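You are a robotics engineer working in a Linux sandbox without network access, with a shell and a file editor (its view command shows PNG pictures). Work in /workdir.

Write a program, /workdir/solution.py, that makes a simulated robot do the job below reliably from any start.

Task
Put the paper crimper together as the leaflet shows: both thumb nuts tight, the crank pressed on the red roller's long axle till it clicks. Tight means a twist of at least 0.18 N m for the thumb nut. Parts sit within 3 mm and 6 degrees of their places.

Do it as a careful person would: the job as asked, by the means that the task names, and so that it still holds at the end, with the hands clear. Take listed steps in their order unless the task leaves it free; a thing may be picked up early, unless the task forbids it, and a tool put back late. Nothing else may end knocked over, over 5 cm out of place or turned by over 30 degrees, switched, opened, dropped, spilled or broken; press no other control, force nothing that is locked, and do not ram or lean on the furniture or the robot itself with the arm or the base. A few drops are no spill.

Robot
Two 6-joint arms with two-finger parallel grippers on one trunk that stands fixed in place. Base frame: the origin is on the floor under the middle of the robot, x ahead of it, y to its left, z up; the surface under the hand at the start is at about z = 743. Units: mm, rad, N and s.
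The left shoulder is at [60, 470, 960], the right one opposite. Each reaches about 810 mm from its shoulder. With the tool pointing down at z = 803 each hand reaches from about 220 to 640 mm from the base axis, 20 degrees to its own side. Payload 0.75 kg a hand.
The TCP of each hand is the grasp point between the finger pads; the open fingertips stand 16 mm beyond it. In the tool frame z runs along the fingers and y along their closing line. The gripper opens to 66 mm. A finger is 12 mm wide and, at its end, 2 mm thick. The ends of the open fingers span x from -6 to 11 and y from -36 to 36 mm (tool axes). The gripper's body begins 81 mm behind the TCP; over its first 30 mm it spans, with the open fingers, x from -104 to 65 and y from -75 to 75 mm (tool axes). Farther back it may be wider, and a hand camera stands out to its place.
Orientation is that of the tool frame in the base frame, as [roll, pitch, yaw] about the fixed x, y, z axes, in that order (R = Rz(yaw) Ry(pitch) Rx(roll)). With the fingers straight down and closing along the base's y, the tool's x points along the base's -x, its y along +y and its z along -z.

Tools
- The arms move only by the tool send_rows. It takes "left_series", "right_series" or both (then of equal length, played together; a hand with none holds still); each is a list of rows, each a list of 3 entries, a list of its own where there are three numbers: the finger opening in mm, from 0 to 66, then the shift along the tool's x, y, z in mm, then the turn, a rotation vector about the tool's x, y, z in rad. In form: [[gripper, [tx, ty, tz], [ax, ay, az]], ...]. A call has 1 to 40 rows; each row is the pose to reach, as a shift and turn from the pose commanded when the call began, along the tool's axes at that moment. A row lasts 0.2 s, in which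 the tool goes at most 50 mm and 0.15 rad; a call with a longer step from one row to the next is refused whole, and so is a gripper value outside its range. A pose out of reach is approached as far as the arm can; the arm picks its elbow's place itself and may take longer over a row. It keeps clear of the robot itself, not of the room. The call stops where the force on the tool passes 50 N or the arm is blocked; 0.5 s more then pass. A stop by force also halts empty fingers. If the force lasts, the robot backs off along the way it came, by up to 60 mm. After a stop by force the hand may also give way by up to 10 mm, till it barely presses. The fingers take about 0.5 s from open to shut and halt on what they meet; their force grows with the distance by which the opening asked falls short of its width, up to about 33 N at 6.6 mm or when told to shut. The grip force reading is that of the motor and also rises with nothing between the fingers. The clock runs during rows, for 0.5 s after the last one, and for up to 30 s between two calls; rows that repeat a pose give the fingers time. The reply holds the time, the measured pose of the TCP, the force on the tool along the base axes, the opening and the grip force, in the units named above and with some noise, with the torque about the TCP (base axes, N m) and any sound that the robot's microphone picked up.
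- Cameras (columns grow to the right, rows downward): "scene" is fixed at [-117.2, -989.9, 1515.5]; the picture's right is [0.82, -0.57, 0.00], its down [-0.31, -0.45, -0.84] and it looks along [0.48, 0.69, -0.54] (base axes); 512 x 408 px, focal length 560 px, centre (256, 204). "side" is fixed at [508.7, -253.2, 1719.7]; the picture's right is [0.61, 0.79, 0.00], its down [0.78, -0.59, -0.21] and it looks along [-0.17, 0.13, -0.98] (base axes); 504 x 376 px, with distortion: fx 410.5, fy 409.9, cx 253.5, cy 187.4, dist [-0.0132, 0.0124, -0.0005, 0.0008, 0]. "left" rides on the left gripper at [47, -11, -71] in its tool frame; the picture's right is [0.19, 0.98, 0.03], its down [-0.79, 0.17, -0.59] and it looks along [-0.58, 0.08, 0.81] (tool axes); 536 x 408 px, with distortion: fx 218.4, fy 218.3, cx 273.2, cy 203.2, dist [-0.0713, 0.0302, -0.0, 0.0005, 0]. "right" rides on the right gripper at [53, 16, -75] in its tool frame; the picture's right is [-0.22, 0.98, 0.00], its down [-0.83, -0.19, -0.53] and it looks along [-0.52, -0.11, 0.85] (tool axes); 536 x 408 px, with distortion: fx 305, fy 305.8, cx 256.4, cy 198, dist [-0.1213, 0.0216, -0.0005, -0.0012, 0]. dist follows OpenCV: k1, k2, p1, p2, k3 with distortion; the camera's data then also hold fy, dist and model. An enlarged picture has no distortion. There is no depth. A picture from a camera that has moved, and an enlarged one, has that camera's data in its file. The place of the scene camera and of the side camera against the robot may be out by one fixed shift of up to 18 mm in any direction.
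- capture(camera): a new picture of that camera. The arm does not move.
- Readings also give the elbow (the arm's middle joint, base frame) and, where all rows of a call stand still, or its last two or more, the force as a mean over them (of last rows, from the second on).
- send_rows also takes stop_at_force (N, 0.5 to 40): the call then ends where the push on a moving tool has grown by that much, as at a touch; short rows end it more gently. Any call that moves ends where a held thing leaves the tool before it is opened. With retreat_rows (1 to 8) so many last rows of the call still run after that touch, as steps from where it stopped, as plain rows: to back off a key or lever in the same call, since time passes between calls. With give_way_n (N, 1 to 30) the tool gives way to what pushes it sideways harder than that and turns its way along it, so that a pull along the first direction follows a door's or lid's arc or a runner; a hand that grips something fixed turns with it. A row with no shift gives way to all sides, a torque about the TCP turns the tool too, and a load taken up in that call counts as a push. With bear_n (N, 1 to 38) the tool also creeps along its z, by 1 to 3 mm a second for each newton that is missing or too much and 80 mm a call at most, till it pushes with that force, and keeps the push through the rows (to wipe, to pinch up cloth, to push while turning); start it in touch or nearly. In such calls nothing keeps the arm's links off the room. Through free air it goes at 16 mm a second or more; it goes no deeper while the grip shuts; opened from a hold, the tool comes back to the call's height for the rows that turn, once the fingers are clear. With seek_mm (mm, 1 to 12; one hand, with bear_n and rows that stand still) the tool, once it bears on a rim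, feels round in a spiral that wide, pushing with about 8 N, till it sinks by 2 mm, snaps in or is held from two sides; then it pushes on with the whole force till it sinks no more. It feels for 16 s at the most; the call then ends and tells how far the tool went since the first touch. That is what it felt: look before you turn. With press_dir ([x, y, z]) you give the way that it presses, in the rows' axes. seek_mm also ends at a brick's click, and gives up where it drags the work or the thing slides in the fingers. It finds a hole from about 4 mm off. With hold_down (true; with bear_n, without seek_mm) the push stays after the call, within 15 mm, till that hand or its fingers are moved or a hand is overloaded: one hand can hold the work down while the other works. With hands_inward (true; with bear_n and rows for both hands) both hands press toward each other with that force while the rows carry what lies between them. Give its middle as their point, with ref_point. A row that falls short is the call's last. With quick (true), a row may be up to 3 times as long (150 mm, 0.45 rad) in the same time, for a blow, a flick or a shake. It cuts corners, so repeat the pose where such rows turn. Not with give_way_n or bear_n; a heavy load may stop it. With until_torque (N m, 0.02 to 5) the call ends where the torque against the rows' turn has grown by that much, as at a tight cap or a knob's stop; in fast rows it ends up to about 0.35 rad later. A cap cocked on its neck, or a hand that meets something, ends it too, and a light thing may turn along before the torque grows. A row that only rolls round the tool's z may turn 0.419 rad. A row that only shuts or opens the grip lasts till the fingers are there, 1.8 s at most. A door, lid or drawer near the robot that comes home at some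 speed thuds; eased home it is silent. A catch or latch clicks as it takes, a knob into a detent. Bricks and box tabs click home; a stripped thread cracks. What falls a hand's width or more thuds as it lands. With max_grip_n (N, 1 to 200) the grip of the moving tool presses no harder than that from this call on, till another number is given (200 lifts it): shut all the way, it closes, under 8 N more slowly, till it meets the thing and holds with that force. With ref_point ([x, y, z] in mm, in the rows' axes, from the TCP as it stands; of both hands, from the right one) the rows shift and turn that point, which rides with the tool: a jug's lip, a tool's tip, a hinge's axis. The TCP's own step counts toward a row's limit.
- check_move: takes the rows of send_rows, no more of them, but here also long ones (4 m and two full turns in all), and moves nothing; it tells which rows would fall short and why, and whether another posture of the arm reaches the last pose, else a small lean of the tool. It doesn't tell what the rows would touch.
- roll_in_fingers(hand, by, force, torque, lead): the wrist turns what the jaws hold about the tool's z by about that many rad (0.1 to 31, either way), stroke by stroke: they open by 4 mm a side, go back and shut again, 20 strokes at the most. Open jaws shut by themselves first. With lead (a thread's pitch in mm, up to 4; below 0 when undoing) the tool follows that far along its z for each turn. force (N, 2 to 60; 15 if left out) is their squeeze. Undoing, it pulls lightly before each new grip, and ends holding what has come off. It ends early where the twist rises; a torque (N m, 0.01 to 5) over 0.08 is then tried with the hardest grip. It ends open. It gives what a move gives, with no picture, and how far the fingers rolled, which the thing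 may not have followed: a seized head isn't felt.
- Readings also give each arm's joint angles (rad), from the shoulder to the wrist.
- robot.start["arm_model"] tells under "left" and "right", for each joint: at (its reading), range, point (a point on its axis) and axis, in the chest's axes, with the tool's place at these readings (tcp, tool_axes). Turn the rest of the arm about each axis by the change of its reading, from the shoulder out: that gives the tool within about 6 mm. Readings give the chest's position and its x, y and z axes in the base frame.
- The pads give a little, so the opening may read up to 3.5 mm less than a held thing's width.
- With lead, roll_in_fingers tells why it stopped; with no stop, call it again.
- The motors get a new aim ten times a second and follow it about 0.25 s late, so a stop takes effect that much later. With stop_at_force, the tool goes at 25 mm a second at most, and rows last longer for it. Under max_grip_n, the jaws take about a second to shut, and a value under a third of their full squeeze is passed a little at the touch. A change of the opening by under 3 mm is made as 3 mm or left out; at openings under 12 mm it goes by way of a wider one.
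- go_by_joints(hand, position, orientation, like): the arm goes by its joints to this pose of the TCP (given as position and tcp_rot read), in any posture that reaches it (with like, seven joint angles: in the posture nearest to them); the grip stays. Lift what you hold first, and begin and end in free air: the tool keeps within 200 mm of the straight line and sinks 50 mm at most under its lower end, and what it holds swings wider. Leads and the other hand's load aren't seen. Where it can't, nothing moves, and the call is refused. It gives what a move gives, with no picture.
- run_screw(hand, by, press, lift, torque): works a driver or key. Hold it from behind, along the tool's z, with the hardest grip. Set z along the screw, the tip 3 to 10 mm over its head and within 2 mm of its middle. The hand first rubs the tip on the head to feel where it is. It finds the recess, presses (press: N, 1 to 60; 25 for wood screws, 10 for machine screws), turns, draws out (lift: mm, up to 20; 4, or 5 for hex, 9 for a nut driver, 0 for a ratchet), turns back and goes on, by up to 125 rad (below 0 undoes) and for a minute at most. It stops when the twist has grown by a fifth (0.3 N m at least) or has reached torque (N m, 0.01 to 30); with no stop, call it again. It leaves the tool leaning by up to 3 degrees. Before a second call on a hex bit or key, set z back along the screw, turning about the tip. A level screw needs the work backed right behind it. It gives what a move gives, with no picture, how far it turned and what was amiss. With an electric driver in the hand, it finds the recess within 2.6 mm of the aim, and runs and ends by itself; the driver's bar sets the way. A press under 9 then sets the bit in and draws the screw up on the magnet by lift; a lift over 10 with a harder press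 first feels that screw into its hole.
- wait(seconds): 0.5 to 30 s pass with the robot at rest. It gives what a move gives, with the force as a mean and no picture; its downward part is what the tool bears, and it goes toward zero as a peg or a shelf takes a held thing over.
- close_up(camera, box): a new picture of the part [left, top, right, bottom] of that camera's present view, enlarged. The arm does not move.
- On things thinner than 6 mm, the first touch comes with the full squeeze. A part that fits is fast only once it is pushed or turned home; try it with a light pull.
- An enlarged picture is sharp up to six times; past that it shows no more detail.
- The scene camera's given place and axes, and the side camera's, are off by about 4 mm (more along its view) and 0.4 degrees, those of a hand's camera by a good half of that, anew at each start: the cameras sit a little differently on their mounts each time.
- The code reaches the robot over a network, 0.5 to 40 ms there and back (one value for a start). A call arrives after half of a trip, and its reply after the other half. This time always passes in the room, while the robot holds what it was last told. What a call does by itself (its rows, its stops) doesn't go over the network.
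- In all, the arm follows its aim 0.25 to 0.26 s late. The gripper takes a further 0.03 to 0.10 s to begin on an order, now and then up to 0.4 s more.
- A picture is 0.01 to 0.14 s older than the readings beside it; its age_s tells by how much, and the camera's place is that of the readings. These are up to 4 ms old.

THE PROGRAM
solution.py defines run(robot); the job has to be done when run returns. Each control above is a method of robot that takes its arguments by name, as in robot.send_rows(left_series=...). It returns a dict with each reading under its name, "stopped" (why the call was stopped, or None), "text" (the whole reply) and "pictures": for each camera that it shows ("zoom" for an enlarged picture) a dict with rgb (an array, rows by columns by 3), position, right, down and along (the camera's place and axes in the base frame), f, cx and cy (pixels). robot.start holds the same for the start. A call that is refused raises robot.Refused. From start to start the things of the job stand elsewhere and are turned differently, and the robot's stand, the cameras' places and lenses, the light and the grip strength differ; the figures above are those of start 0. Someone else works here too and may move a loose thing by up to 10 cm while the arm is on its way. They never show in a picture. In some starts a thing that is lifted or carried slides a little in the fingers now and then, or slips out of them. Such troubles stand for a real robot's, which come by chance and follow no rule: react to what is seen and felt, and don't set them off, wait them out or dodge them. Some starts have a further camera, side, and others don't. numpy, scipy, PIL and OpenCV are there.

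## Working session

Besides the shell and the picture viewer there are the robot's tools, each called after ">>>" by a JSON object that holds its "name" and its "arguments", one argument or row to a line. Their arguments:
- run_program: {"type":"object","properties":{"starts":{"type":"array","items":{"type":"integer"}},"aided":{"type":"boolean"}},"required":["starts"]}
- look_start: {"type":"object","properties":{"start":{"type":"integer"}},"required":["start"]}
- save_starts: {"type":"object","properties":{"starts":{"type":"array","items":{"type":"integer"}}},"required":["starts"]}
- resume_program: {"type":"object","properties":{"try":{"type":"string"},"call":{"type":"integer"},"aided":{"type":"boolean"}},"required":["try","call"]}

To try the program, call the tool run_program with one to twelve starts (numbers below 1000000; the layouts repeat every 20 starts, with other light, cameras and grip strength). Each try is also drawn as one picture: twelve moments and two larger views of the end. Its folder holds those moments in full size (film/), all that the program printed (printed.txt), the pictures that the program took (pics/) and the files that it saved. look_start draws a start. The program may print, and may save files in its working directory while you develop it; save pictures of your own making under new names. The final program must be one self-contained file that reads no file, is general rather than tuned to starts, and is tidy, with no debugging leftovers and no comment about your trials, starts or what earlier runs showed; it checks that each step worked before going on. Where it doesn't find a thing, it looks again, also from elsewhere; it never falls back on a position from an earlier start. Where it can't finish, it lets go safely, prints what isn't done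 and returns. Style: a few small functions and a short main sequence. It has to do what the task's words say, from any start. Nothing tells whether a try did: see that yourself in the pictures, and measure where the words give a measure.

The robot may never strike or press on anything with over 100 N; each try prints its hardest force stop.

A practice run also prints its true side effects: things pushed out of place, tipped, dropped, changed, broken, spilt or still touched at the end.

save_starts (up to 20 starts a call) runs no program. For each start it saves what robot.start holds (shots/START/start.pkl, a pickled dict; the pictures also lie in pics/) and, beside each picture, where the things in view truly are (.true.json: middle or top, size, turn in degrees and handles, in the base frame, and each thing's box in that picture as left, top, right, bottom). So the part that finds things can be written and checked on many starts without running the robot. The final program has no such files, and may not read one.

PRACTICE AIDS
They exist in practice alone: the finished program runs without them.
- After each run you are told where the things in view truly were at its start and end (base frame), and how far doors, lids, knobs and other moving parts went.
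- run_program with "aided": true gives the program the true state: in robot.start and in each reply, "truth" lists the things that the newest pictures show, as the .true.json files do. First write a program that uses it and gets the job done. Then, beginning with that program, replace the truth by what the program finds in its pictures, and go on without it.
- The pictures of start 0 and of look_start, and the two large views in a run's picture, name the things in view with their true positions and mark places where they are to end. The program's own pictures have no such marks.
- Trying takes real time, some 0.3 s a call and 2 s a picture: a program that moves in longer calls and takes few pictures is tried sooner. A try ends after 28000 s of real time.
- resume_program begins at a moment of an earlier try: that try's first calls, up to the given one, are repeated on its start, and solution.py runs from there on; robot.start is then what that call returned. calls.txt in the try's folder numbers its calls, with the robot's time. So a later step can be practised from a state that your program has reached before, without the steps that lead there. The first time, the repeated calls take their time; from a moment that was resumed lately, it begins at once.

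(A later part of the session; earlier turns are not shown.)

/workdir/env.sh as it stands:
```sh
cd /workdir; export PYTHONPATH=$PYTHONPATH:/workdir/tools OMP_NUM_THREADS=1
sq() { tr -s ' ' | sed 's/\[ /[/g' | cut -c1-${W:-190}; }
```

>>> {"name": "run_program", "arguments": {
  "starts": [65],
  "aided": true
}}

```text
start 65: the program ran to its end; ended at 158 s after 152 calls; force stops 0; side effects: none; picture: runs/017_start65/film.png
truly, at the start (base frame, mm): crimper frame middle [449.0, -101.0, 811.0], turned 59.0 degrees; red fluted roller middle [456.0, 128.0, 761.0], turned -9.0 degrees; yellow fluted roller middle [541.0, 116.0, 761.0], turned -10.0 degrees; bearing block middle [332.0, 32.0, 748.0], turned -160.0 degrees; bearing block middle [453.0, -399.0, 759.0], turned -36.0 degrees; top bridge middle [526.0, -337.0, 759.0], turned -104.0 degrees; thumb nut middle [326.0, -360.0, 754.0], turned -70.0 degrees; thumb nut middle [465.0, -337.0, 754.0], turned 172.0 degrees; hand crank middle [626.0, 106.0, 756.0], turned 92.0 degrees; purple project board middle [487.0, -104.0, 747.0], turned -104.0 degrees; crimper leaflet middle [757.0, -224.0, 871.0], turned -102.0 degrees
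truly, at the end (base frame, mm): crimper frame middle [449.0, -101.0, 811.0], turned 59.0 degrees; red fluted roller middle [456.0, 128.0, 761.0], turned -9.0 degrees; yellow fluted roller middle [541.0, 116.0, 761.0], turned -10.0 degrees; bearing block middle [332.0, 32.0, 748.0], turned -160.0 degrees; bearing block middle [453.0, -399.0, 759.0], turned -36.0 degrees; top bridge middle [526.0, -337.0, 759.0], turned -104.0 degrees; thumb nut middle [326.0, -360.0, 754.0], turned -70.0 degrees; thumb nut middle [465.0, -337.0, 754.0], turned 172.0 degrees; hand crank middle [626.0, 106.0, 756.0], turned 92.0 degrees; purple project board middle [487.0, -104.0, 747.0], turned -104.0 degrees; crimper leaflet middle [757.0, -224.0, 871.0], turned -102.0 degrees
```

```bash
. /workdir/env.sh; W=110 tools/lg 17 65 | sed 's/ off .*//' | head -120
```

```text
[5] saw other met 0.90 shown 0.46 chi 2
[6] saw other met 0.90 shown 0.47 chi 1
[8] examine frame [360. 165. 756.] 0.27 0.48
[9] examine frame [428. 378. 756.] 0.27 0.56
[10] examine red roller [465. 165. 756.] 0.74 0.72
[10] saw red roller met 0.74 shown 0.72 chi 0
[11] examine yellow roller [385. 218. 756.] 0.29 0.84
[12] examine bridge [415. 132. 756.] 0.50 0.71
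[13] examine bridge [505. 135. 756.] 0.64 0.17
[14] examine bridge [372. 252. 756.] 0.56 0.69
[15] examine crank [500. 102. 756.] 0.49 0.56
[16] examine first block [500. 102. 756.] 0.37 0.89
[17] examine second block [500. 102. 756.] 0.35 0.89
[18] examine first nut [500. 108. 756.] 0.22 1.00
[19] examine first nut [415. 298. 756.] 0.09 1.00
[20] examine first nut [405. 262. 756.] 0.08 1.00
[21] examine second nut [500. 108. 756.] 0.22 1.00
[22] examine second nut [415. 298. 756.] 0.08 1.00
[23] examine second nut [405. 262. 756.] 0.09 1.00
[25] examine frame [455. -112. 756.] 0.82 0.44
[26] examine frame [540. -362. 756.] 0.28 0.51
[27] examine yellow roller [472. -392. 756.] 0.11 0.47
[28] examine yellow roller [618. -352. 756.] 0.47 0.82
[29] examine yellow roller [260. -348. 756.] 0.21 1.00
[30] examine bridge [535. -380. 756.] 0.84 0.53
[31] examine bridge [470. -145. 756.] 0.41 0.56
[32] examine bridge [430. -118. 756.] 0.32 0.56
[33] examine crank [472. -392. 756.] 0.19 1.00
[34] examine crank [508. -368. 756.] 0.30 0.28
[35] examine crank [515. -75. 756.] 0.47 0.46
[36] examine first block [472. -392. 756.] 0.81 1.00
[36] saw block met 0.81 shown 1.00 chi 1
[37] examine second block [340. -348. 756.] 0.26 1.00
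[38] examine second block [510. -368. 756.] 0.14 1.00
[39] examine second block [460. -508. 756.] 0.24 1.00
[40] examine first nut [340. -352. 756.] 0.62 1.00
[41] examine first nut [210. -362. 756.] 0.20 0.86
[42] examine first nut [465. -100. 756.] 0.13 1.00
[43] examine second nut [340. -352. 756.] 0.33 1.00
[44] examine second nut [210. -362. 756.] 0.20 0.81
[45] examine second nut [465. -100. 756.] 0.13 1.00
[48] examine frame [470. -55. 754.] 0.74 0.98
[48] saw frame met 0.74 shown 0.98 chi 1
[49] examine yellow roller [605. 148. 754.] 0.79 0.98
[49] saw yellow roller met 0.79 shown 0.98 chi 2
[50] examine bridge [530. -292. 754.] 0.52 0.65
[51] examine bridge [680. -232. 754.] 0.24 1.00
[52] examine bridge [520. 150. 754.] 0.29 1.00
[53] examine crank [660. 125. 754.] 0.33 0.96
[54] examine crank [470. 108. 754.] 0.33 0.48
[55] examine crank [500. -288. 754.] 0.22 1.00
[56] examine second block [660. 125. 754.] 0.25 1.00
[57] examine second block [338. 32. 754.] 0.71 0.98
[57] saw block met 0.71 shown 0.98 chi 3
[58] examine first nut [655. 118. 754.] 0.31 1.00
[59] examine first nut [680. -242. 754.] 0.30 1.00
[60] examine first nut [268. -78. 754.] 0.14 1.00
[61] examine second nut [655. 118. 754.] 0.30 1.00
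[62] examine second nut [680. -242. 754.] 0.28 1.00
[63] examine second nut [268. -78. 754.] 0.16 1.00
[65] saw frame met 0.76 shown 0.97 chi 2
[67] saw frame met 0.77 shown 1.00 chi 0
[69] saw frame met 0.81 shown 1.00 chi 1
[72] saw frame met 0.80 shown 0.85 chi 2
[74] saw frame met 0.84 shown 0.93 chi 0
[76] saw frame met 0.82 shown 1.00 chi 2
[79] examine bridge [508. 130. 753.] 0.30 0.55
[80] examine bridge [370. 212. 753.] 0.46 0.55
[81] examine crank [465. 315. 753.] 0.15 0.57
[82] examine crank [508. 308. 753.] 0.17 0.34
[83] examine crank [532. 155. 753.] 0.16 0.57
[84] examine first nut [345. 230. 753.] 0.09 0.87
[85] examine first nut [462. 315. 753.] 0.14 1.00
[86] examine first nut [360. 282. 753.] 0.09 1.00
[87] examine second nut [345. 230. 753.] 0.10 0.88
[88] examine second nut [462. 315. 753.] 0.14 1.00
[89] examine second nut [360. 282. 753.] 0.10 1.00
[92] examine bridge [498. 130. 753.] 0.42 0.42
[93] examine bridge [412. 125. 753.] 0.42 1.00
[94] examine bridge [368. 138. 753.] 0.43 1.00
[95] examine crank [635. 118. 753.] 0.84 0.25
[96] examine crank [490. -368. 753.] 0.26 0.44
[97] examine crank [678. 265. 753.] 0.14 1.00
[98] examine first nut [465. -335. 753.] 0.61 1.00
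[99] examine first nut [325. -355. 753.] 0.66 0.85
[100] examine first nut [352. 225. 753.] 0.21 1.00
[101] examine second nut [465. -335. 753.] 0.59 1.00
[102] examine second nut [325. -355. 753.] 0.66 0.84
[102] saw nut met 0.66 shown 0.84 chi 4
[105] examine bridge [418. 150. 753.] 0.40 0.87
[106] examine bridge [365. 135. 753.] 0.53 0.72
[107] examine bridge [392. 225. 753.] 0.42 0.68
[108] examine crank [635. 120. 753.] 0.57 1.00
[109] examine crank [615. 85. 753.] 0.31 1.00
[110] examine crank [550. 292. 753.] 0.12 1.00
[111] examine first nut [318. 85. 753.] 0.22 1.00
[112] examine first nut [305. 40. 753.] 0.23 0.96
[113] examine first nut [635. 120. 753.] 0.16 1.00
[116] examine bridge [510. 140. 753.] 0.23 1.00
[117] examine bridge [422. 152. 753.] 0.46 1.00
[118] examine crank [645. 122. 753.] 0.73 1.00
[118] saw crank met 0.73 shown 1.00 chi 0
[119] examine first nut [642. -175. 753.] 0.25 0.44
[120] examine first nut [540. 298. 753.] 0.10 1.00
[121] examine first nut [575. 288. 753.] 0.11 1.00
[125] examine bridge [540. -288. 753.] 0.87 0.75
[125] saw bridge met 0.87 shown 0.75 chi 1
[126] examine first nut [462. -340. 753.] 0.63 1.00
[127] examine first nut [220. -288. 753.] 0.13 1.00
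[128] examine first nut [325. -362. 753.] 0.74 0.94
[128] saw nut met 0.74 shown 0.94 chi 1
[134] SNAP survey 134
[136] saw block met 0.84 shown 1.00 chi 5
[137] examine first block [449. -401. 758.] 0.82 1.00
[140] saw block met 0.86 shown 1.00 chi 2
[141] examine second block [329. 30. 747.] 0.86 1.00
[144] saw nut met 0.67 shown 1.00 chi 2
[145] examine first nut [322. -362. 757.] 0.67 1.00
[147] MISSED False second nut by right ['0.09/1.00', '0.06/1.00', '0.25/0.86']
[148] examine second nut [329. -336. 760.] 0.06 1.00
```

```bash
. /workdir/env.sh; ls; wc -l src/*; cat src/a_*.py src/b_*.py
```

```text
env.sh
exp
old
pics
runs
shots
solution.py
src
start0
tools
view
   77 src/a_geometry.py
  166 src/b_shapes.py
  151 src/c_vision.py
   59 src/d_filter.py
  180 src/e_arm.py
  114 src/f_parts.py
  120 src/g_bench.py
  134 src/h_moving.py
 1001 total
"""Assembles the paper crimper: rollers, bearing blocks, bridge, thumb nuts, crank.

Every part has a small solid model whose edges are fitted to the hand cameras' pictures. One Kalman filter turns
these fits into the parts' poses, the kit's size and the arms' own errors. Units: mm, rad, N.
"""
import itertools
import re
from dataclasses import dataclass
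from functools import cached_property, lru_cache
from types import SimpleNamespace

import cv2
import numpy as np
from numpy.linalg import inv, norm
from scipy import ndimage
from scipy.spatial import ConvexHull

# ---------------------------------------------------------------------------------------------------- geometry

X, Y, Z = np.eye(3)


def unit(v):
    return v / np.maximum(norm(v, axis=-1, keepdims=True), 1e-9)


def shift(*p):
    T = np.eye(4)
    T[:3, 3] = np.hstack(p)
    return T


def turn(v):
    T = np.eye(4)
    T[:3, :3] = cv2.Rodrigues(np.array(v, float))[0]
    return T


def turn_vector(T):
    return cv2.Rodrigues(np.ascontiguousarray(T[:3, :3]))[0].ravel()


def placed(T, p):
    """The pose with T's orientation at the point p."""
    return shift(p - T[:3, 3]) @ T


def carry(T, points):
    return points @ T[:3, :3].T + T[:3, 3]


def nudged(T, step):
    return T @ shift(step[:3]) @ turn(step[3:])


def gap(A, B):
    """The shift and turn, along A's own axes, that lead from A to B."""
    D = inv(A) @ B
    return np.r_[D[:3, 3], turn_vector(D)]


def swing(a, b):
    """The least turn that takes the direction a to b."""
    axis = np.cross(a, b)
    return turn(unit(axis) * np.arctan2(norm(axis), np.dot(a, b)))


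def heading(v):
    return np.arctan2(v[..., 1], v[..., 0])


def around(count, span=2 * np.pi):
    return np.arange(count) * span / count


def face_up(face):
    return turn(np.pi * X) if face[2] < -0.999 else swing(face, Z)
# ------------------------------------------------------------------------------------------------------ shapes

TEAL, RED, YELLOW, BRASS, ORANGE, BLACK, WHITE, STEEL, HOLE = range(9)
FAR = 20.0


def box(paint, xs, ys, zs):
    return paint, np.array(list(itertools.product(xs, ys, zs)), float)


def lathe(paint, axis, profile, at=(0, 0), sides=20):
    """A solid of revolution about the x (0) or z (2) axis; profile lists (place along the axis, radius)."""
    a = around(sides) + np.pi / sides
    rings = [np.c_[at[0] + r * np.cos(a), at[1] + r * np.sin(a), np.full(sides, h)] for h, r in profile]
    return paint, np.roll(np.vstack(rings), axis + 1, axis=1)


class Shape:
    """A union of painted convex solids."""

    def __init__(self, solids, spacing=2.5):
        self.spacing = spacing
        self.paints = np.array([paint for paint, _ in solids])
        self.hulls = [ConvexHull(corners) for _, corners in solids]
        self.planes = [np.unique(hull.equations.round(5), axis=0) for hull in self.hulls]
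        self.corners = np.vstack([corners for _, corners in solids])
        self.radius = norm(self.corners, axis=1).max()

    def distances(self, points):
        """About how far each point (row) lies outside each solid (column)."""
        return np.stack([(points @ f[:, :3].T + f[:, 3]).max(1) for f in self.planes], 1)

    def entries(self, eye, points, grow=0.0):
        """Where the ray from eye (0) through each point (1) enters each solid; inf where it misses."""
        found = []
        for f in self.planes:
            start, rate = f[:, :3] @ eye + f[:, 3] - grow, (points - eye) @ f[:, :3].T + 1e-12
            t = -start / rate
            first, last = np.where(rate < 0, t, 0).max(1), np.where(rate > 0, t, np.inf).min(1)
            found.append(np.where(first < last, first, np.inf))
        return np.stack(found, 1)

    @cached_property
    def edges(self):
        """Points along all edges, each with its direction, the normals of its two faces and its solid."""
        rows = []
        for k, hull in enumerate(self.hulls):
            normals = hull.equations[:, :3]
            for (a, corner), b in np.ndenumerate(hull.neighbors):
                if a < b and normals[a] @ normals[b] < 0.9999:
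                    p, q = hull.points[np.delete(hull.simplices[a], corner)]
                    n = max(1, round(norm(q - p) / self.spacing))
                    rows += [np.r_[p + (q - p) * (i + 0.5) / n, unit(q - p), normals[a], normals[b], k] for i in range(n)]
        rows = np.array(rows)
        rows = rows[(self.distances(rows[:, :3]) < 0.05).sum(1) == 1]
        return *np.split(rows[:, :12], 4, axis=1), rows[:, 12].astype(int)

    @cached_property
    def dots(self):
        points = np.vstack([self.corners, self.edges[0]])
        return points[np.unique(points // (1.6 * self.spacing), axis=0, return_index=True)[1]]

    def nearest(self, points):
        """How near the points come, up to FAR."""
        near = ((points > self.corners.min(0) - FAR) & (points < self.corners.max(0) + FAR)).all(1)
        return self.distances(points[near]).min(initial=FAR) if near.any() else FAR

    def outline(self, eye):
        """The edge points that show from eye, with their directions, outward normals and paints."""
        points, along, one, other, solid = self.edges
        sight = unit(eye - points)
        a, b = (sight * one).sum(1), (sight * other).sum(1)
        crease = (np.minimum(a, b) > 0.15) & ((one * other).sum(1) < 0.5)
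        keep = np.flatnonzero(((a * b < 0) | crease) & (np.abs((sight * along).sum(1)) < 0.97))
        entries = self.entries(eye, points[keep])
        entries[np.arange(len(keep)), solid[keep]] = np.inf
        keep = keep[entries.min(1) > 1]
        out = unit(np.cross(along[keep], sight[keep]))
        out *= np.sign((out * (one + other)[keep]).sum(1))[:, None]
        return points[keep], along[keep], out, self.paints[solid[keep]]

    def paint_seen(self, eye, points):
        entries = self.entries(eye, points)
        return np.where(np.isfinite(entries.min(1)), self.paints[entries.argmin(1)], -1)


def clearance(one, others):
    """The room, up to FAR, between a body (a shape with its pose) and other bodies."""
    (shape, pose), room = one, FAR
    for other, there in others:
        T = inv(pose) @ there
        if norm(T[:3, 3]) < shape.radius + other.radius + FAR:
            room = min(room, shape.nearest(carry(T, other.dots)), other.nearest(carry(inv(T), shape.dots)))
    return room


def behind(bodies, eye, points):
    """Which of the points some body hides from the eye."""
    found = np.zeros(len(points), bool)
    for shape, pose in bodies:
        start, ends = carry(inv(pose), eye), carry(inv(pose), points)
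        near = norm(np.cross(unit(ends - start), start), axis=1) < shape.radius + 2
        if near.any():
            found[near] |= (abs(shape.entries(start, ends[near], 1.0) - 0.52) < 0.48).any(1)
    return found


# The kit at its nominal size. In the frame x runs along the rollers to the crank's side, the shelf is at -y.
UPRIGHT_X, STUD_Y, POST_TOP, STUD_TOP, RED_Z, YELLOW_Z = 66.0, 11.9, 112.6, 134.5, 54.0, 84.0
BRIDGE_TOP, THREAD = 120.8, 5.8
FINGERTIP = (16.0, (-2.0, 8.0), (0.0, 1.7))


def frame_shape():
    solids = [box(TEAL, (-79.8, 79.8), (-49.6, 49.6), (0, 11)), box(WHITE, (-52.2, 52.2), (-50.1, -18.8), (64.5, 66)),
              box(WHITE, (-45, 45), (-40, -36.5), (8, 65))]
    for side in (-1, 1):
        xs = (60.2 * side, 71.9 * side)
        stud = ((POST_TOP - 1, 2.9), (STUD_TOP - 0.8, 2.9), (STUD_TOP, 2.2))
        solids += [box(TEAL, xs, (-7, 7), (8, 49.8)), lathe(STEEL, 2, stud, (UPRIGHT_X * side, STUD_Y * side), 12)]
        for y in (-1, 1):
            flare = [(x, y * width, z) for x in xs for width, z in ((18.3, 49.5), (30.2, 10), (15, 10))]
            solids += [box(TEAL, xs, (4.5 * y, 18.3 * y), (8, POST_TOP)), (TEAL, np.array(flare))]
    return Shape(solids, 3.5)


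def roller_shape(paint, axle_end):
    return Shape([lathe(paint, 0, ((-54.3, 13.8), (-53.3, 15.4), (53.3, 15.4), (54.3, 13.8))),
                  lathe(STEEL, 0, ((-57.3, 7.8), (57.3, 7.8)), sides=12), lathe(STEEL, 0, ((-74.6, 3.8), (axle_end, 3.8)), sides=12)])


def block_shape():
    flanges = [box(BRASS, (6.7 * side, 9.25 * side), (-8.85, 8.85), (-6.15, 12.15)) for side in (-1, 1)]
    return Shape(flanges + [box(BRASS, (-6.9, 6.9), (-3.85, 3.85), (-12.2, 12.15))], 1.2)


def bridge_shape():
    holes = [lathe(HOLE, 2, ((-4.1, 3.7), (4.1, 3.7)), (UPRIGHT_X * side, STUD_Y * side), 16) for side in (-1, 1)]
    return Shape([box(TEAL, (-78, 78), (-20, 20), (-4, 4))] + holes)


def nut_shape():
    return Shape([lathe(BLACK, 2, ((-3.5, 12.2), (-2.8, 12.9), (6.3, 12.9), (7, 12.2)), sides=40),
                  lathe(BLACK, 2, ((-7, 8), (-2, 8))), lathe(HOLE, 2, ((-7.1, 3.2), (7.1, 3.2)))], 1.5)


def crank_shape():
    """The origin is the hub's middle; its bore opens to -x and the knob stands off along y."""
    knob = ((13, 5), (15.6, 9), (37.5, 9), (40, 6.5))
    return Shape([lathe(STEEL, 0, ((-10, 9), (10.3, 9))), box(STEEL, (7.4, 10.3), (3, 34), (-5, 5)),
                  lathe(ORANGE, 0, ((7.4, 5), (14, 5)), (34, 0), 12), lathe(ORANGE, 0, knob, (34, 0))], 1.5)


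def finger_solids(width, profile):
    """Both fingers; profile lists places along the tool's z with their spans in x and, from the opening, in y."""
    return [(BLACK, np.array([(x, side * (width / 2 + y), z) for z, xs, ys in profile for x in xs for y in ys]))
            for side in (-1, 1)]


@lru_cache
def hand_shape(width, camera):
    fingers = finger_solids(width, (FINGERTIP, (-50, (-26, 22), (5, 31)), (-78, (-26, 22), (5, 31))))
    body = [box(BLACK, (-28, 28), (-75, 75), (-102, -77)), box(BLACK, (-104, -20), (-25, 25), (-150, -98)),
            box(BLACK, (-35, 35), (-35, 35), (-235, -100))]
    housing = carry(nudged(np.eye(4), camera), box(BLACK, (-12, 12), (-12, 12), (-24, -1))[1])
    return Shape(fingers + body + [(BLACK, housing)], 4)
```

```bash
. /workdir/env.sh; cat src/c_*.py src/d_*.py
```

```text
# ------------------------------------------------------------------------------------------------------ vision

# Weights on log red, green and blue that make a paint stand out from the board and the table.
TINTS = {TEAL: (-1, 1, 0), RED: (1, -1, 0), YELLOW: (0, 1, -1), BRASS: (0.2, 0.8, -1), ORANGE: (1, -0.3, -0.7),
         BLACK: (0, 0, -1)}


class View:
    """A picture without distortion. Poses of shapes are given in its camera's axes."""

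    def __init__(self, picture):
        self.rgb = picture["rgb"].astype(np.float32) + 15
        self.size = np.array(self.rgb.shape[1::-1])
        self.f, self.centre = picture["f"], np.array([picture["cx"], picture["cy"]]) - 0.5
        self.logs = np.log(cv2.GaussianBlur(self.rgb, (0, 0), 0.8))

    @cached_property
    def colour_bins(self):
        r, g, b = np.moveaxis(self.logs, 2, 0)
        bins = ((r - g) * 16 + 24, (b - g) * 16 + 24, (self.logs.max(2) - 2.7) * 7)
        return np.ravel_multi_index([x.astype(int) for x in bins], (48, 48, 21), mode="clip").astype(np.float32)

    def pixels(self, points):
        return self.centre + self.f * points[..., :2] / np.maximum(points[..., 2:], 1e-3)

    def rays(self, pixels):
        return np.concatenate([(pixels - self.centre) / self.f, np.ones(pixels.shape[:-1] + (1,))], -1)

    def holds(self, pixels):
        return ((pixels > 3) & (pixels < self.size - 4)).all(-1)

    def tint(self, paint):
        return self.logs @ np.float32(TINTS[paint])


def sample(image, pixels, how=cv2.INTER_LINEAR):
    return cv2.remap(image, pixels.astype(np.float32), None, how, borderMode=cv2.BORDER_REPLICATE)


def contour(view, shape, T, hidden, most=360):
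    """The shape's edge points in the picture, with their normals and the pixels that a mm makes across them."""
    points, along, out, paints = shape.outline(inv(T)[:3, 3])
    keep = np.flatnonzero(view.holds(view.pixels(carry(T, points))) & ~hidden(carry(T, points)))
    shown = len(keep) / max(len(points), 1)
    keep = keep[np.linspace(0, len(keep) - 1, min(most, len(keep))).astype(int)]
    points, along, out = points[keep], along[keep], out[keep]
    at = view.pixels(carry(T, points))
    tangent = unit(view.pixels(carry(T, points + 0.1 * along)) - at)
    normal = tangent[:, ::-1] * (1, -1)
    gain = 10 * ((view.pixels(carry(T, points + 0.1 * out)) - at) * normal).sum(1)
    return SimpleNamespace(at=at, tangent=tangent, normal=normal * np.sign(gain)[:, None], gain=np.abs(gain), shown=shown,
                           paints=paints[keep], jacobian=np.c_[out, np.cross(points, out)] * np.abs(gain)[:, None])


def across(edge, offsets):
    return edge.at[:, None] + offsets[:, None] * edge.normal[:, None]


def paint_odds(view, shape, T, edge, lines, width):
    """How likely each pixel of the lines shows its edge's paint, by the colours on both sides of the contour."""
    probes = across(edge, np.array([-3 * width - 2, -width - 2, -1.5, 2, width + 3, 3 * width + 4]))
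    back = inv(T)
    seen = shape.paint_seen(back[:3, 3], carry(back, view.rays(probes).reshape(-1, 3))).reshape(-1, 6)
    known, asked = (sample(view.colour_bins, p, cv2.INTER_NEAREST).astype(int) for p in (probes, lines))
    odds = np.zeros(asked.shape)
    for paint in np.unique(edge.paints):
        own = edge.paints == paint
        counts = [np.bincount(known[own][side], minlength=48 * 48 * 21) / max(side.sum(), 1)
                  for side in (seen[own] == paint, seen[own] != paint)]
        blur = (0, 1.5, 1.5, 4) if paint < BLACK else (0, 1, 1, 1)
        inner, outer = ndimage.gaussian_filter(np.reshape(counts, (2, 48, 48, 21)), blur, truncate=3).reshape(2, -1)
        odds[own] = (inner[asked[own]] + 3e-6) / (inner[asked[own]] + outer[asked[own]] + 1e-5)
    return odds, seen[:, 3] != edge.paints


def edge_candidates(view, shape, T, edge, width):
    """Adds to the contour the colour steps that lie across it: their offsets and how well they suit."""
    step = width / 2
    offsets = np.arange(-13, 14) * step
    lines = across(edge, offsets)
    image = cv2.GaussianBlur(view.rgb, (0, 0), max(0.7, 0.35 * width))
    before, on, after = (sample(image, lines + k * width * edge.tangent[:, None]) for k in (-1, 0, 1))
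    colours = (before + on + after) / 3
    slope = norm(np.gradient(colours, axis=1), axis=2)
    left, right = np.roll(slope, 1, 1), np.roll(slope, -1, 1)
    peak = (slope >= left) & (slope > right) & (np.abs(offsets) <= 8 * step)
    edge.offsets = offsets + peak * step * 0.5 * (left - right) / np.minimum(left - 2 * slope + right, -1e-6)
    contrast = np.maximum(slope - 0.3 * norm(after - before, axis=2), 0) / colours.mean(2)
    odds, edge.outer = paint_odds(view, shape, T, edge, lines, width)
    odds = ndimage.uniform_filter1d(odds, 3, axis=1)
    inside, outside = np.roll(odds, 3, 1), np.roll(odds, -3, 1)
    suits = inside * np.where(edge.outer[:, None], 1.03 - outside, 0.25 * outside)
    edge.scores = peak * suits ** 2 * contrast / (contrast + 0.03)


def fit(view, shape, start, expected, spread, hidden, width):
    """Draws the shape from start onto the picture's edges, given the pose expected and its covariance.

    Gives the pose, the information that the edges add, the share of the outline that shows and how much of it is met.
    """
    T, prior, last = start, inv(spread), False
    while True:
        edge = contour(view, shape, T, hidden)
        if len(edge.at) < 15:
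            return SimpleNamespace(pose=T, information=0 * prior, shown=0.0, met=0.0)
        finest = max(1.0, 0.25 * np.median(edge.gain))
        width = max(width, finest)
        edge_candidates(view, shape, T, edge, width)
        J, step, off = edge.jacobian, np.zeros(6), gap(expected, T)
        for reach in (2, 1.5, 1, 1, 1, 1):
            pull = edge.scores * np.exp(-0.5 * ((edge.offsets - (J @ step)[:, None]) / (reach * width)) ** 2)
            support = pull.sum(1) / (pull.sum(1) + 0.1)
            misses = (pull * edge.offsets).sum(1) / (pull.sum(1) + 1e-9)
            weights = support * min(1, 60 / (support.sum() + 1)) / (width * finest)
            information = J.T @ (J * weights[:, None])
            step = np.linalg.solve(information + prior, J.T @ (weights * misses) - prior @ off)
        T = nudged(T, step)
        if last:
            met = (support * edge.outer).sum() / max(edge.outer.sum(), 10)
            return SimpleNamespace(pose=T, information=information, shown=edge.shown, met=met)
        last, width = width == finest, 0.6 * width


def spots(view, paint, radius, allowed, count):
    """The rows and columns about which a patch of that radius stands out most in the paint's tint."""
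    tint = view.tint(paint)
    response = cv2.GaussianBlur(tint, (0, 0), 0.5 * radius) - cv2.GaussianBlur(tint, (0, 0), 1.5 * radius)
    dy, dx = np.gradient(response)
    (yy, xy), xx = np.gradient(dy), np.gradient(dx, axis=1)
    roundness = np.clip(4 * (xx * yy - xy ** 2) / ((xx + yy) ** 2 + 1e-12), 0, 1)
    ranks = response * (roundness ** 0.5 if paint >= BRASS else 1)
    peaks = (response == ndimage.maximum_filter(response, int(1.5 * radius) + 1)) & (ranks > 0.04) & allowed
    return np.argwhere(peaks)[np.argsort(-ranks[peaks])[:count]]


def slide(view, shape, paint, poses, hidden, reach):
    """Shifts each pose across the picture to where the paint's outline suits best; gives them best first."""
    grid = np.array(list(itertools.product(np.linspace(-reach, reach, 21), repeat=2)))
    margin = max(2.0, reach / 10)
    tint, found = cv2.GaussianBlur(view.tint(paint), (0, 0), margin / 2), []
    for T in poses:
        edge, back = contour(view, shape, T, hidden, 150), inv(T)
        inner, outer = edge.at - margin * edge.normal, edge.at + margin * edge.normal
        a, b = (shape.paint_seen(back[:3, 3], carry(back, view.rays(p))) == paint for p in (inner, outer))
        sign = a.astype(float) - b
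        if sign.any():
            steps = sample(tint, inner + grid[:, None]) - sample(tint, outer + grid[:, None])
            scores = np.tanh(steps / 0.25) @ sign / (np.abs(sign).sum() + 5)
            middle = edge.at.mean(0)
            found.append((scores.max(), swing(view.rays(middle), view.rays(middle + grid[scores.argmax()])) @ T))
    return sorted(found, key=lambda item: -item[0])
# -------------------------------------------------------------------------------------------------- estimation


class Belief:
    """A Kalman filter over all that is uncertain. Each owner keeps its slice of the vector x."""

    def __init__(self):
        self.x, self.P = np.zeros(0), np.zeros((0, 0))

    def add(self, sigmas):
        at = slice(len(self.x), len(self.x) + len(sigmas))
        self.x, self.P = np.pad(self.x, (0, len(sigmas))), np.pad(self.P, (0, len(sigmas)))
        self.P[at, at] = np.diag(np.square(sigmas))
        return at

    def slope(self, function):
        x, value, columns = self.x, function(), []
        for self.x in x + 2e-4 * np.eye(len(x)):
            columns.append((function() - value) / 2e-4)
        self.x = x
        return np.array(columns).T

    def spread(self, pose):
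        """The covariance of pose(), along its own axes."""
        now = pose()
        J = self.slope(lambda: gap(now, pose()))
        return J @ self.P @ J.T

    def learn(self, misfit):
        """Takes in that each entry of misfit() should be zero, give or take one."""
        before = self.x
        for _ in range(2):
            J = self.slope(misfit)
            gain = self.P @ J.T @ inv(J @ self.P @ J.T + np.eye(len(J)))
            self.x = before + gain @ (J @ (self.x - before) - misfit())
        rest = np.eye(len(self.x)) - gain @ J
        self.P = rest @ self.P @ rest.T + gain @ gain.T

    def replace(self, at, function):
        F = np.eye(len(self.x))
        F[at] = self.slope(function)
        self.x[at], self.P = function(), F @ self.P @ F.T

    def fade(self, at, keep, spread):
        """Keeps only that share of what is known about a slice and fills up with the covariance given."""
        self.x[at] *= keep
        self.P[at] *= keep
        self.P[:, at] *= keep
        self.P[at, at] += (1 - keep ** 2) * spread


def doubt(mm, rad):
    return np.diag(np.square(np.r_[np.ones(3) * mm, np.ones(3) * rad]))


def level_doubt(pose, across, height, yaw, tilt):
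    """A pose's covariance that is set apart for the level and the upright directions."""
    up = np.outer(pose[2, :3], pose[2, :3])
    return np.kron(np.diag([across, tilt]) ** 2, np.eye(3) - up) + np.kron(np.diag([height, yaw]) ** 2, up)
```

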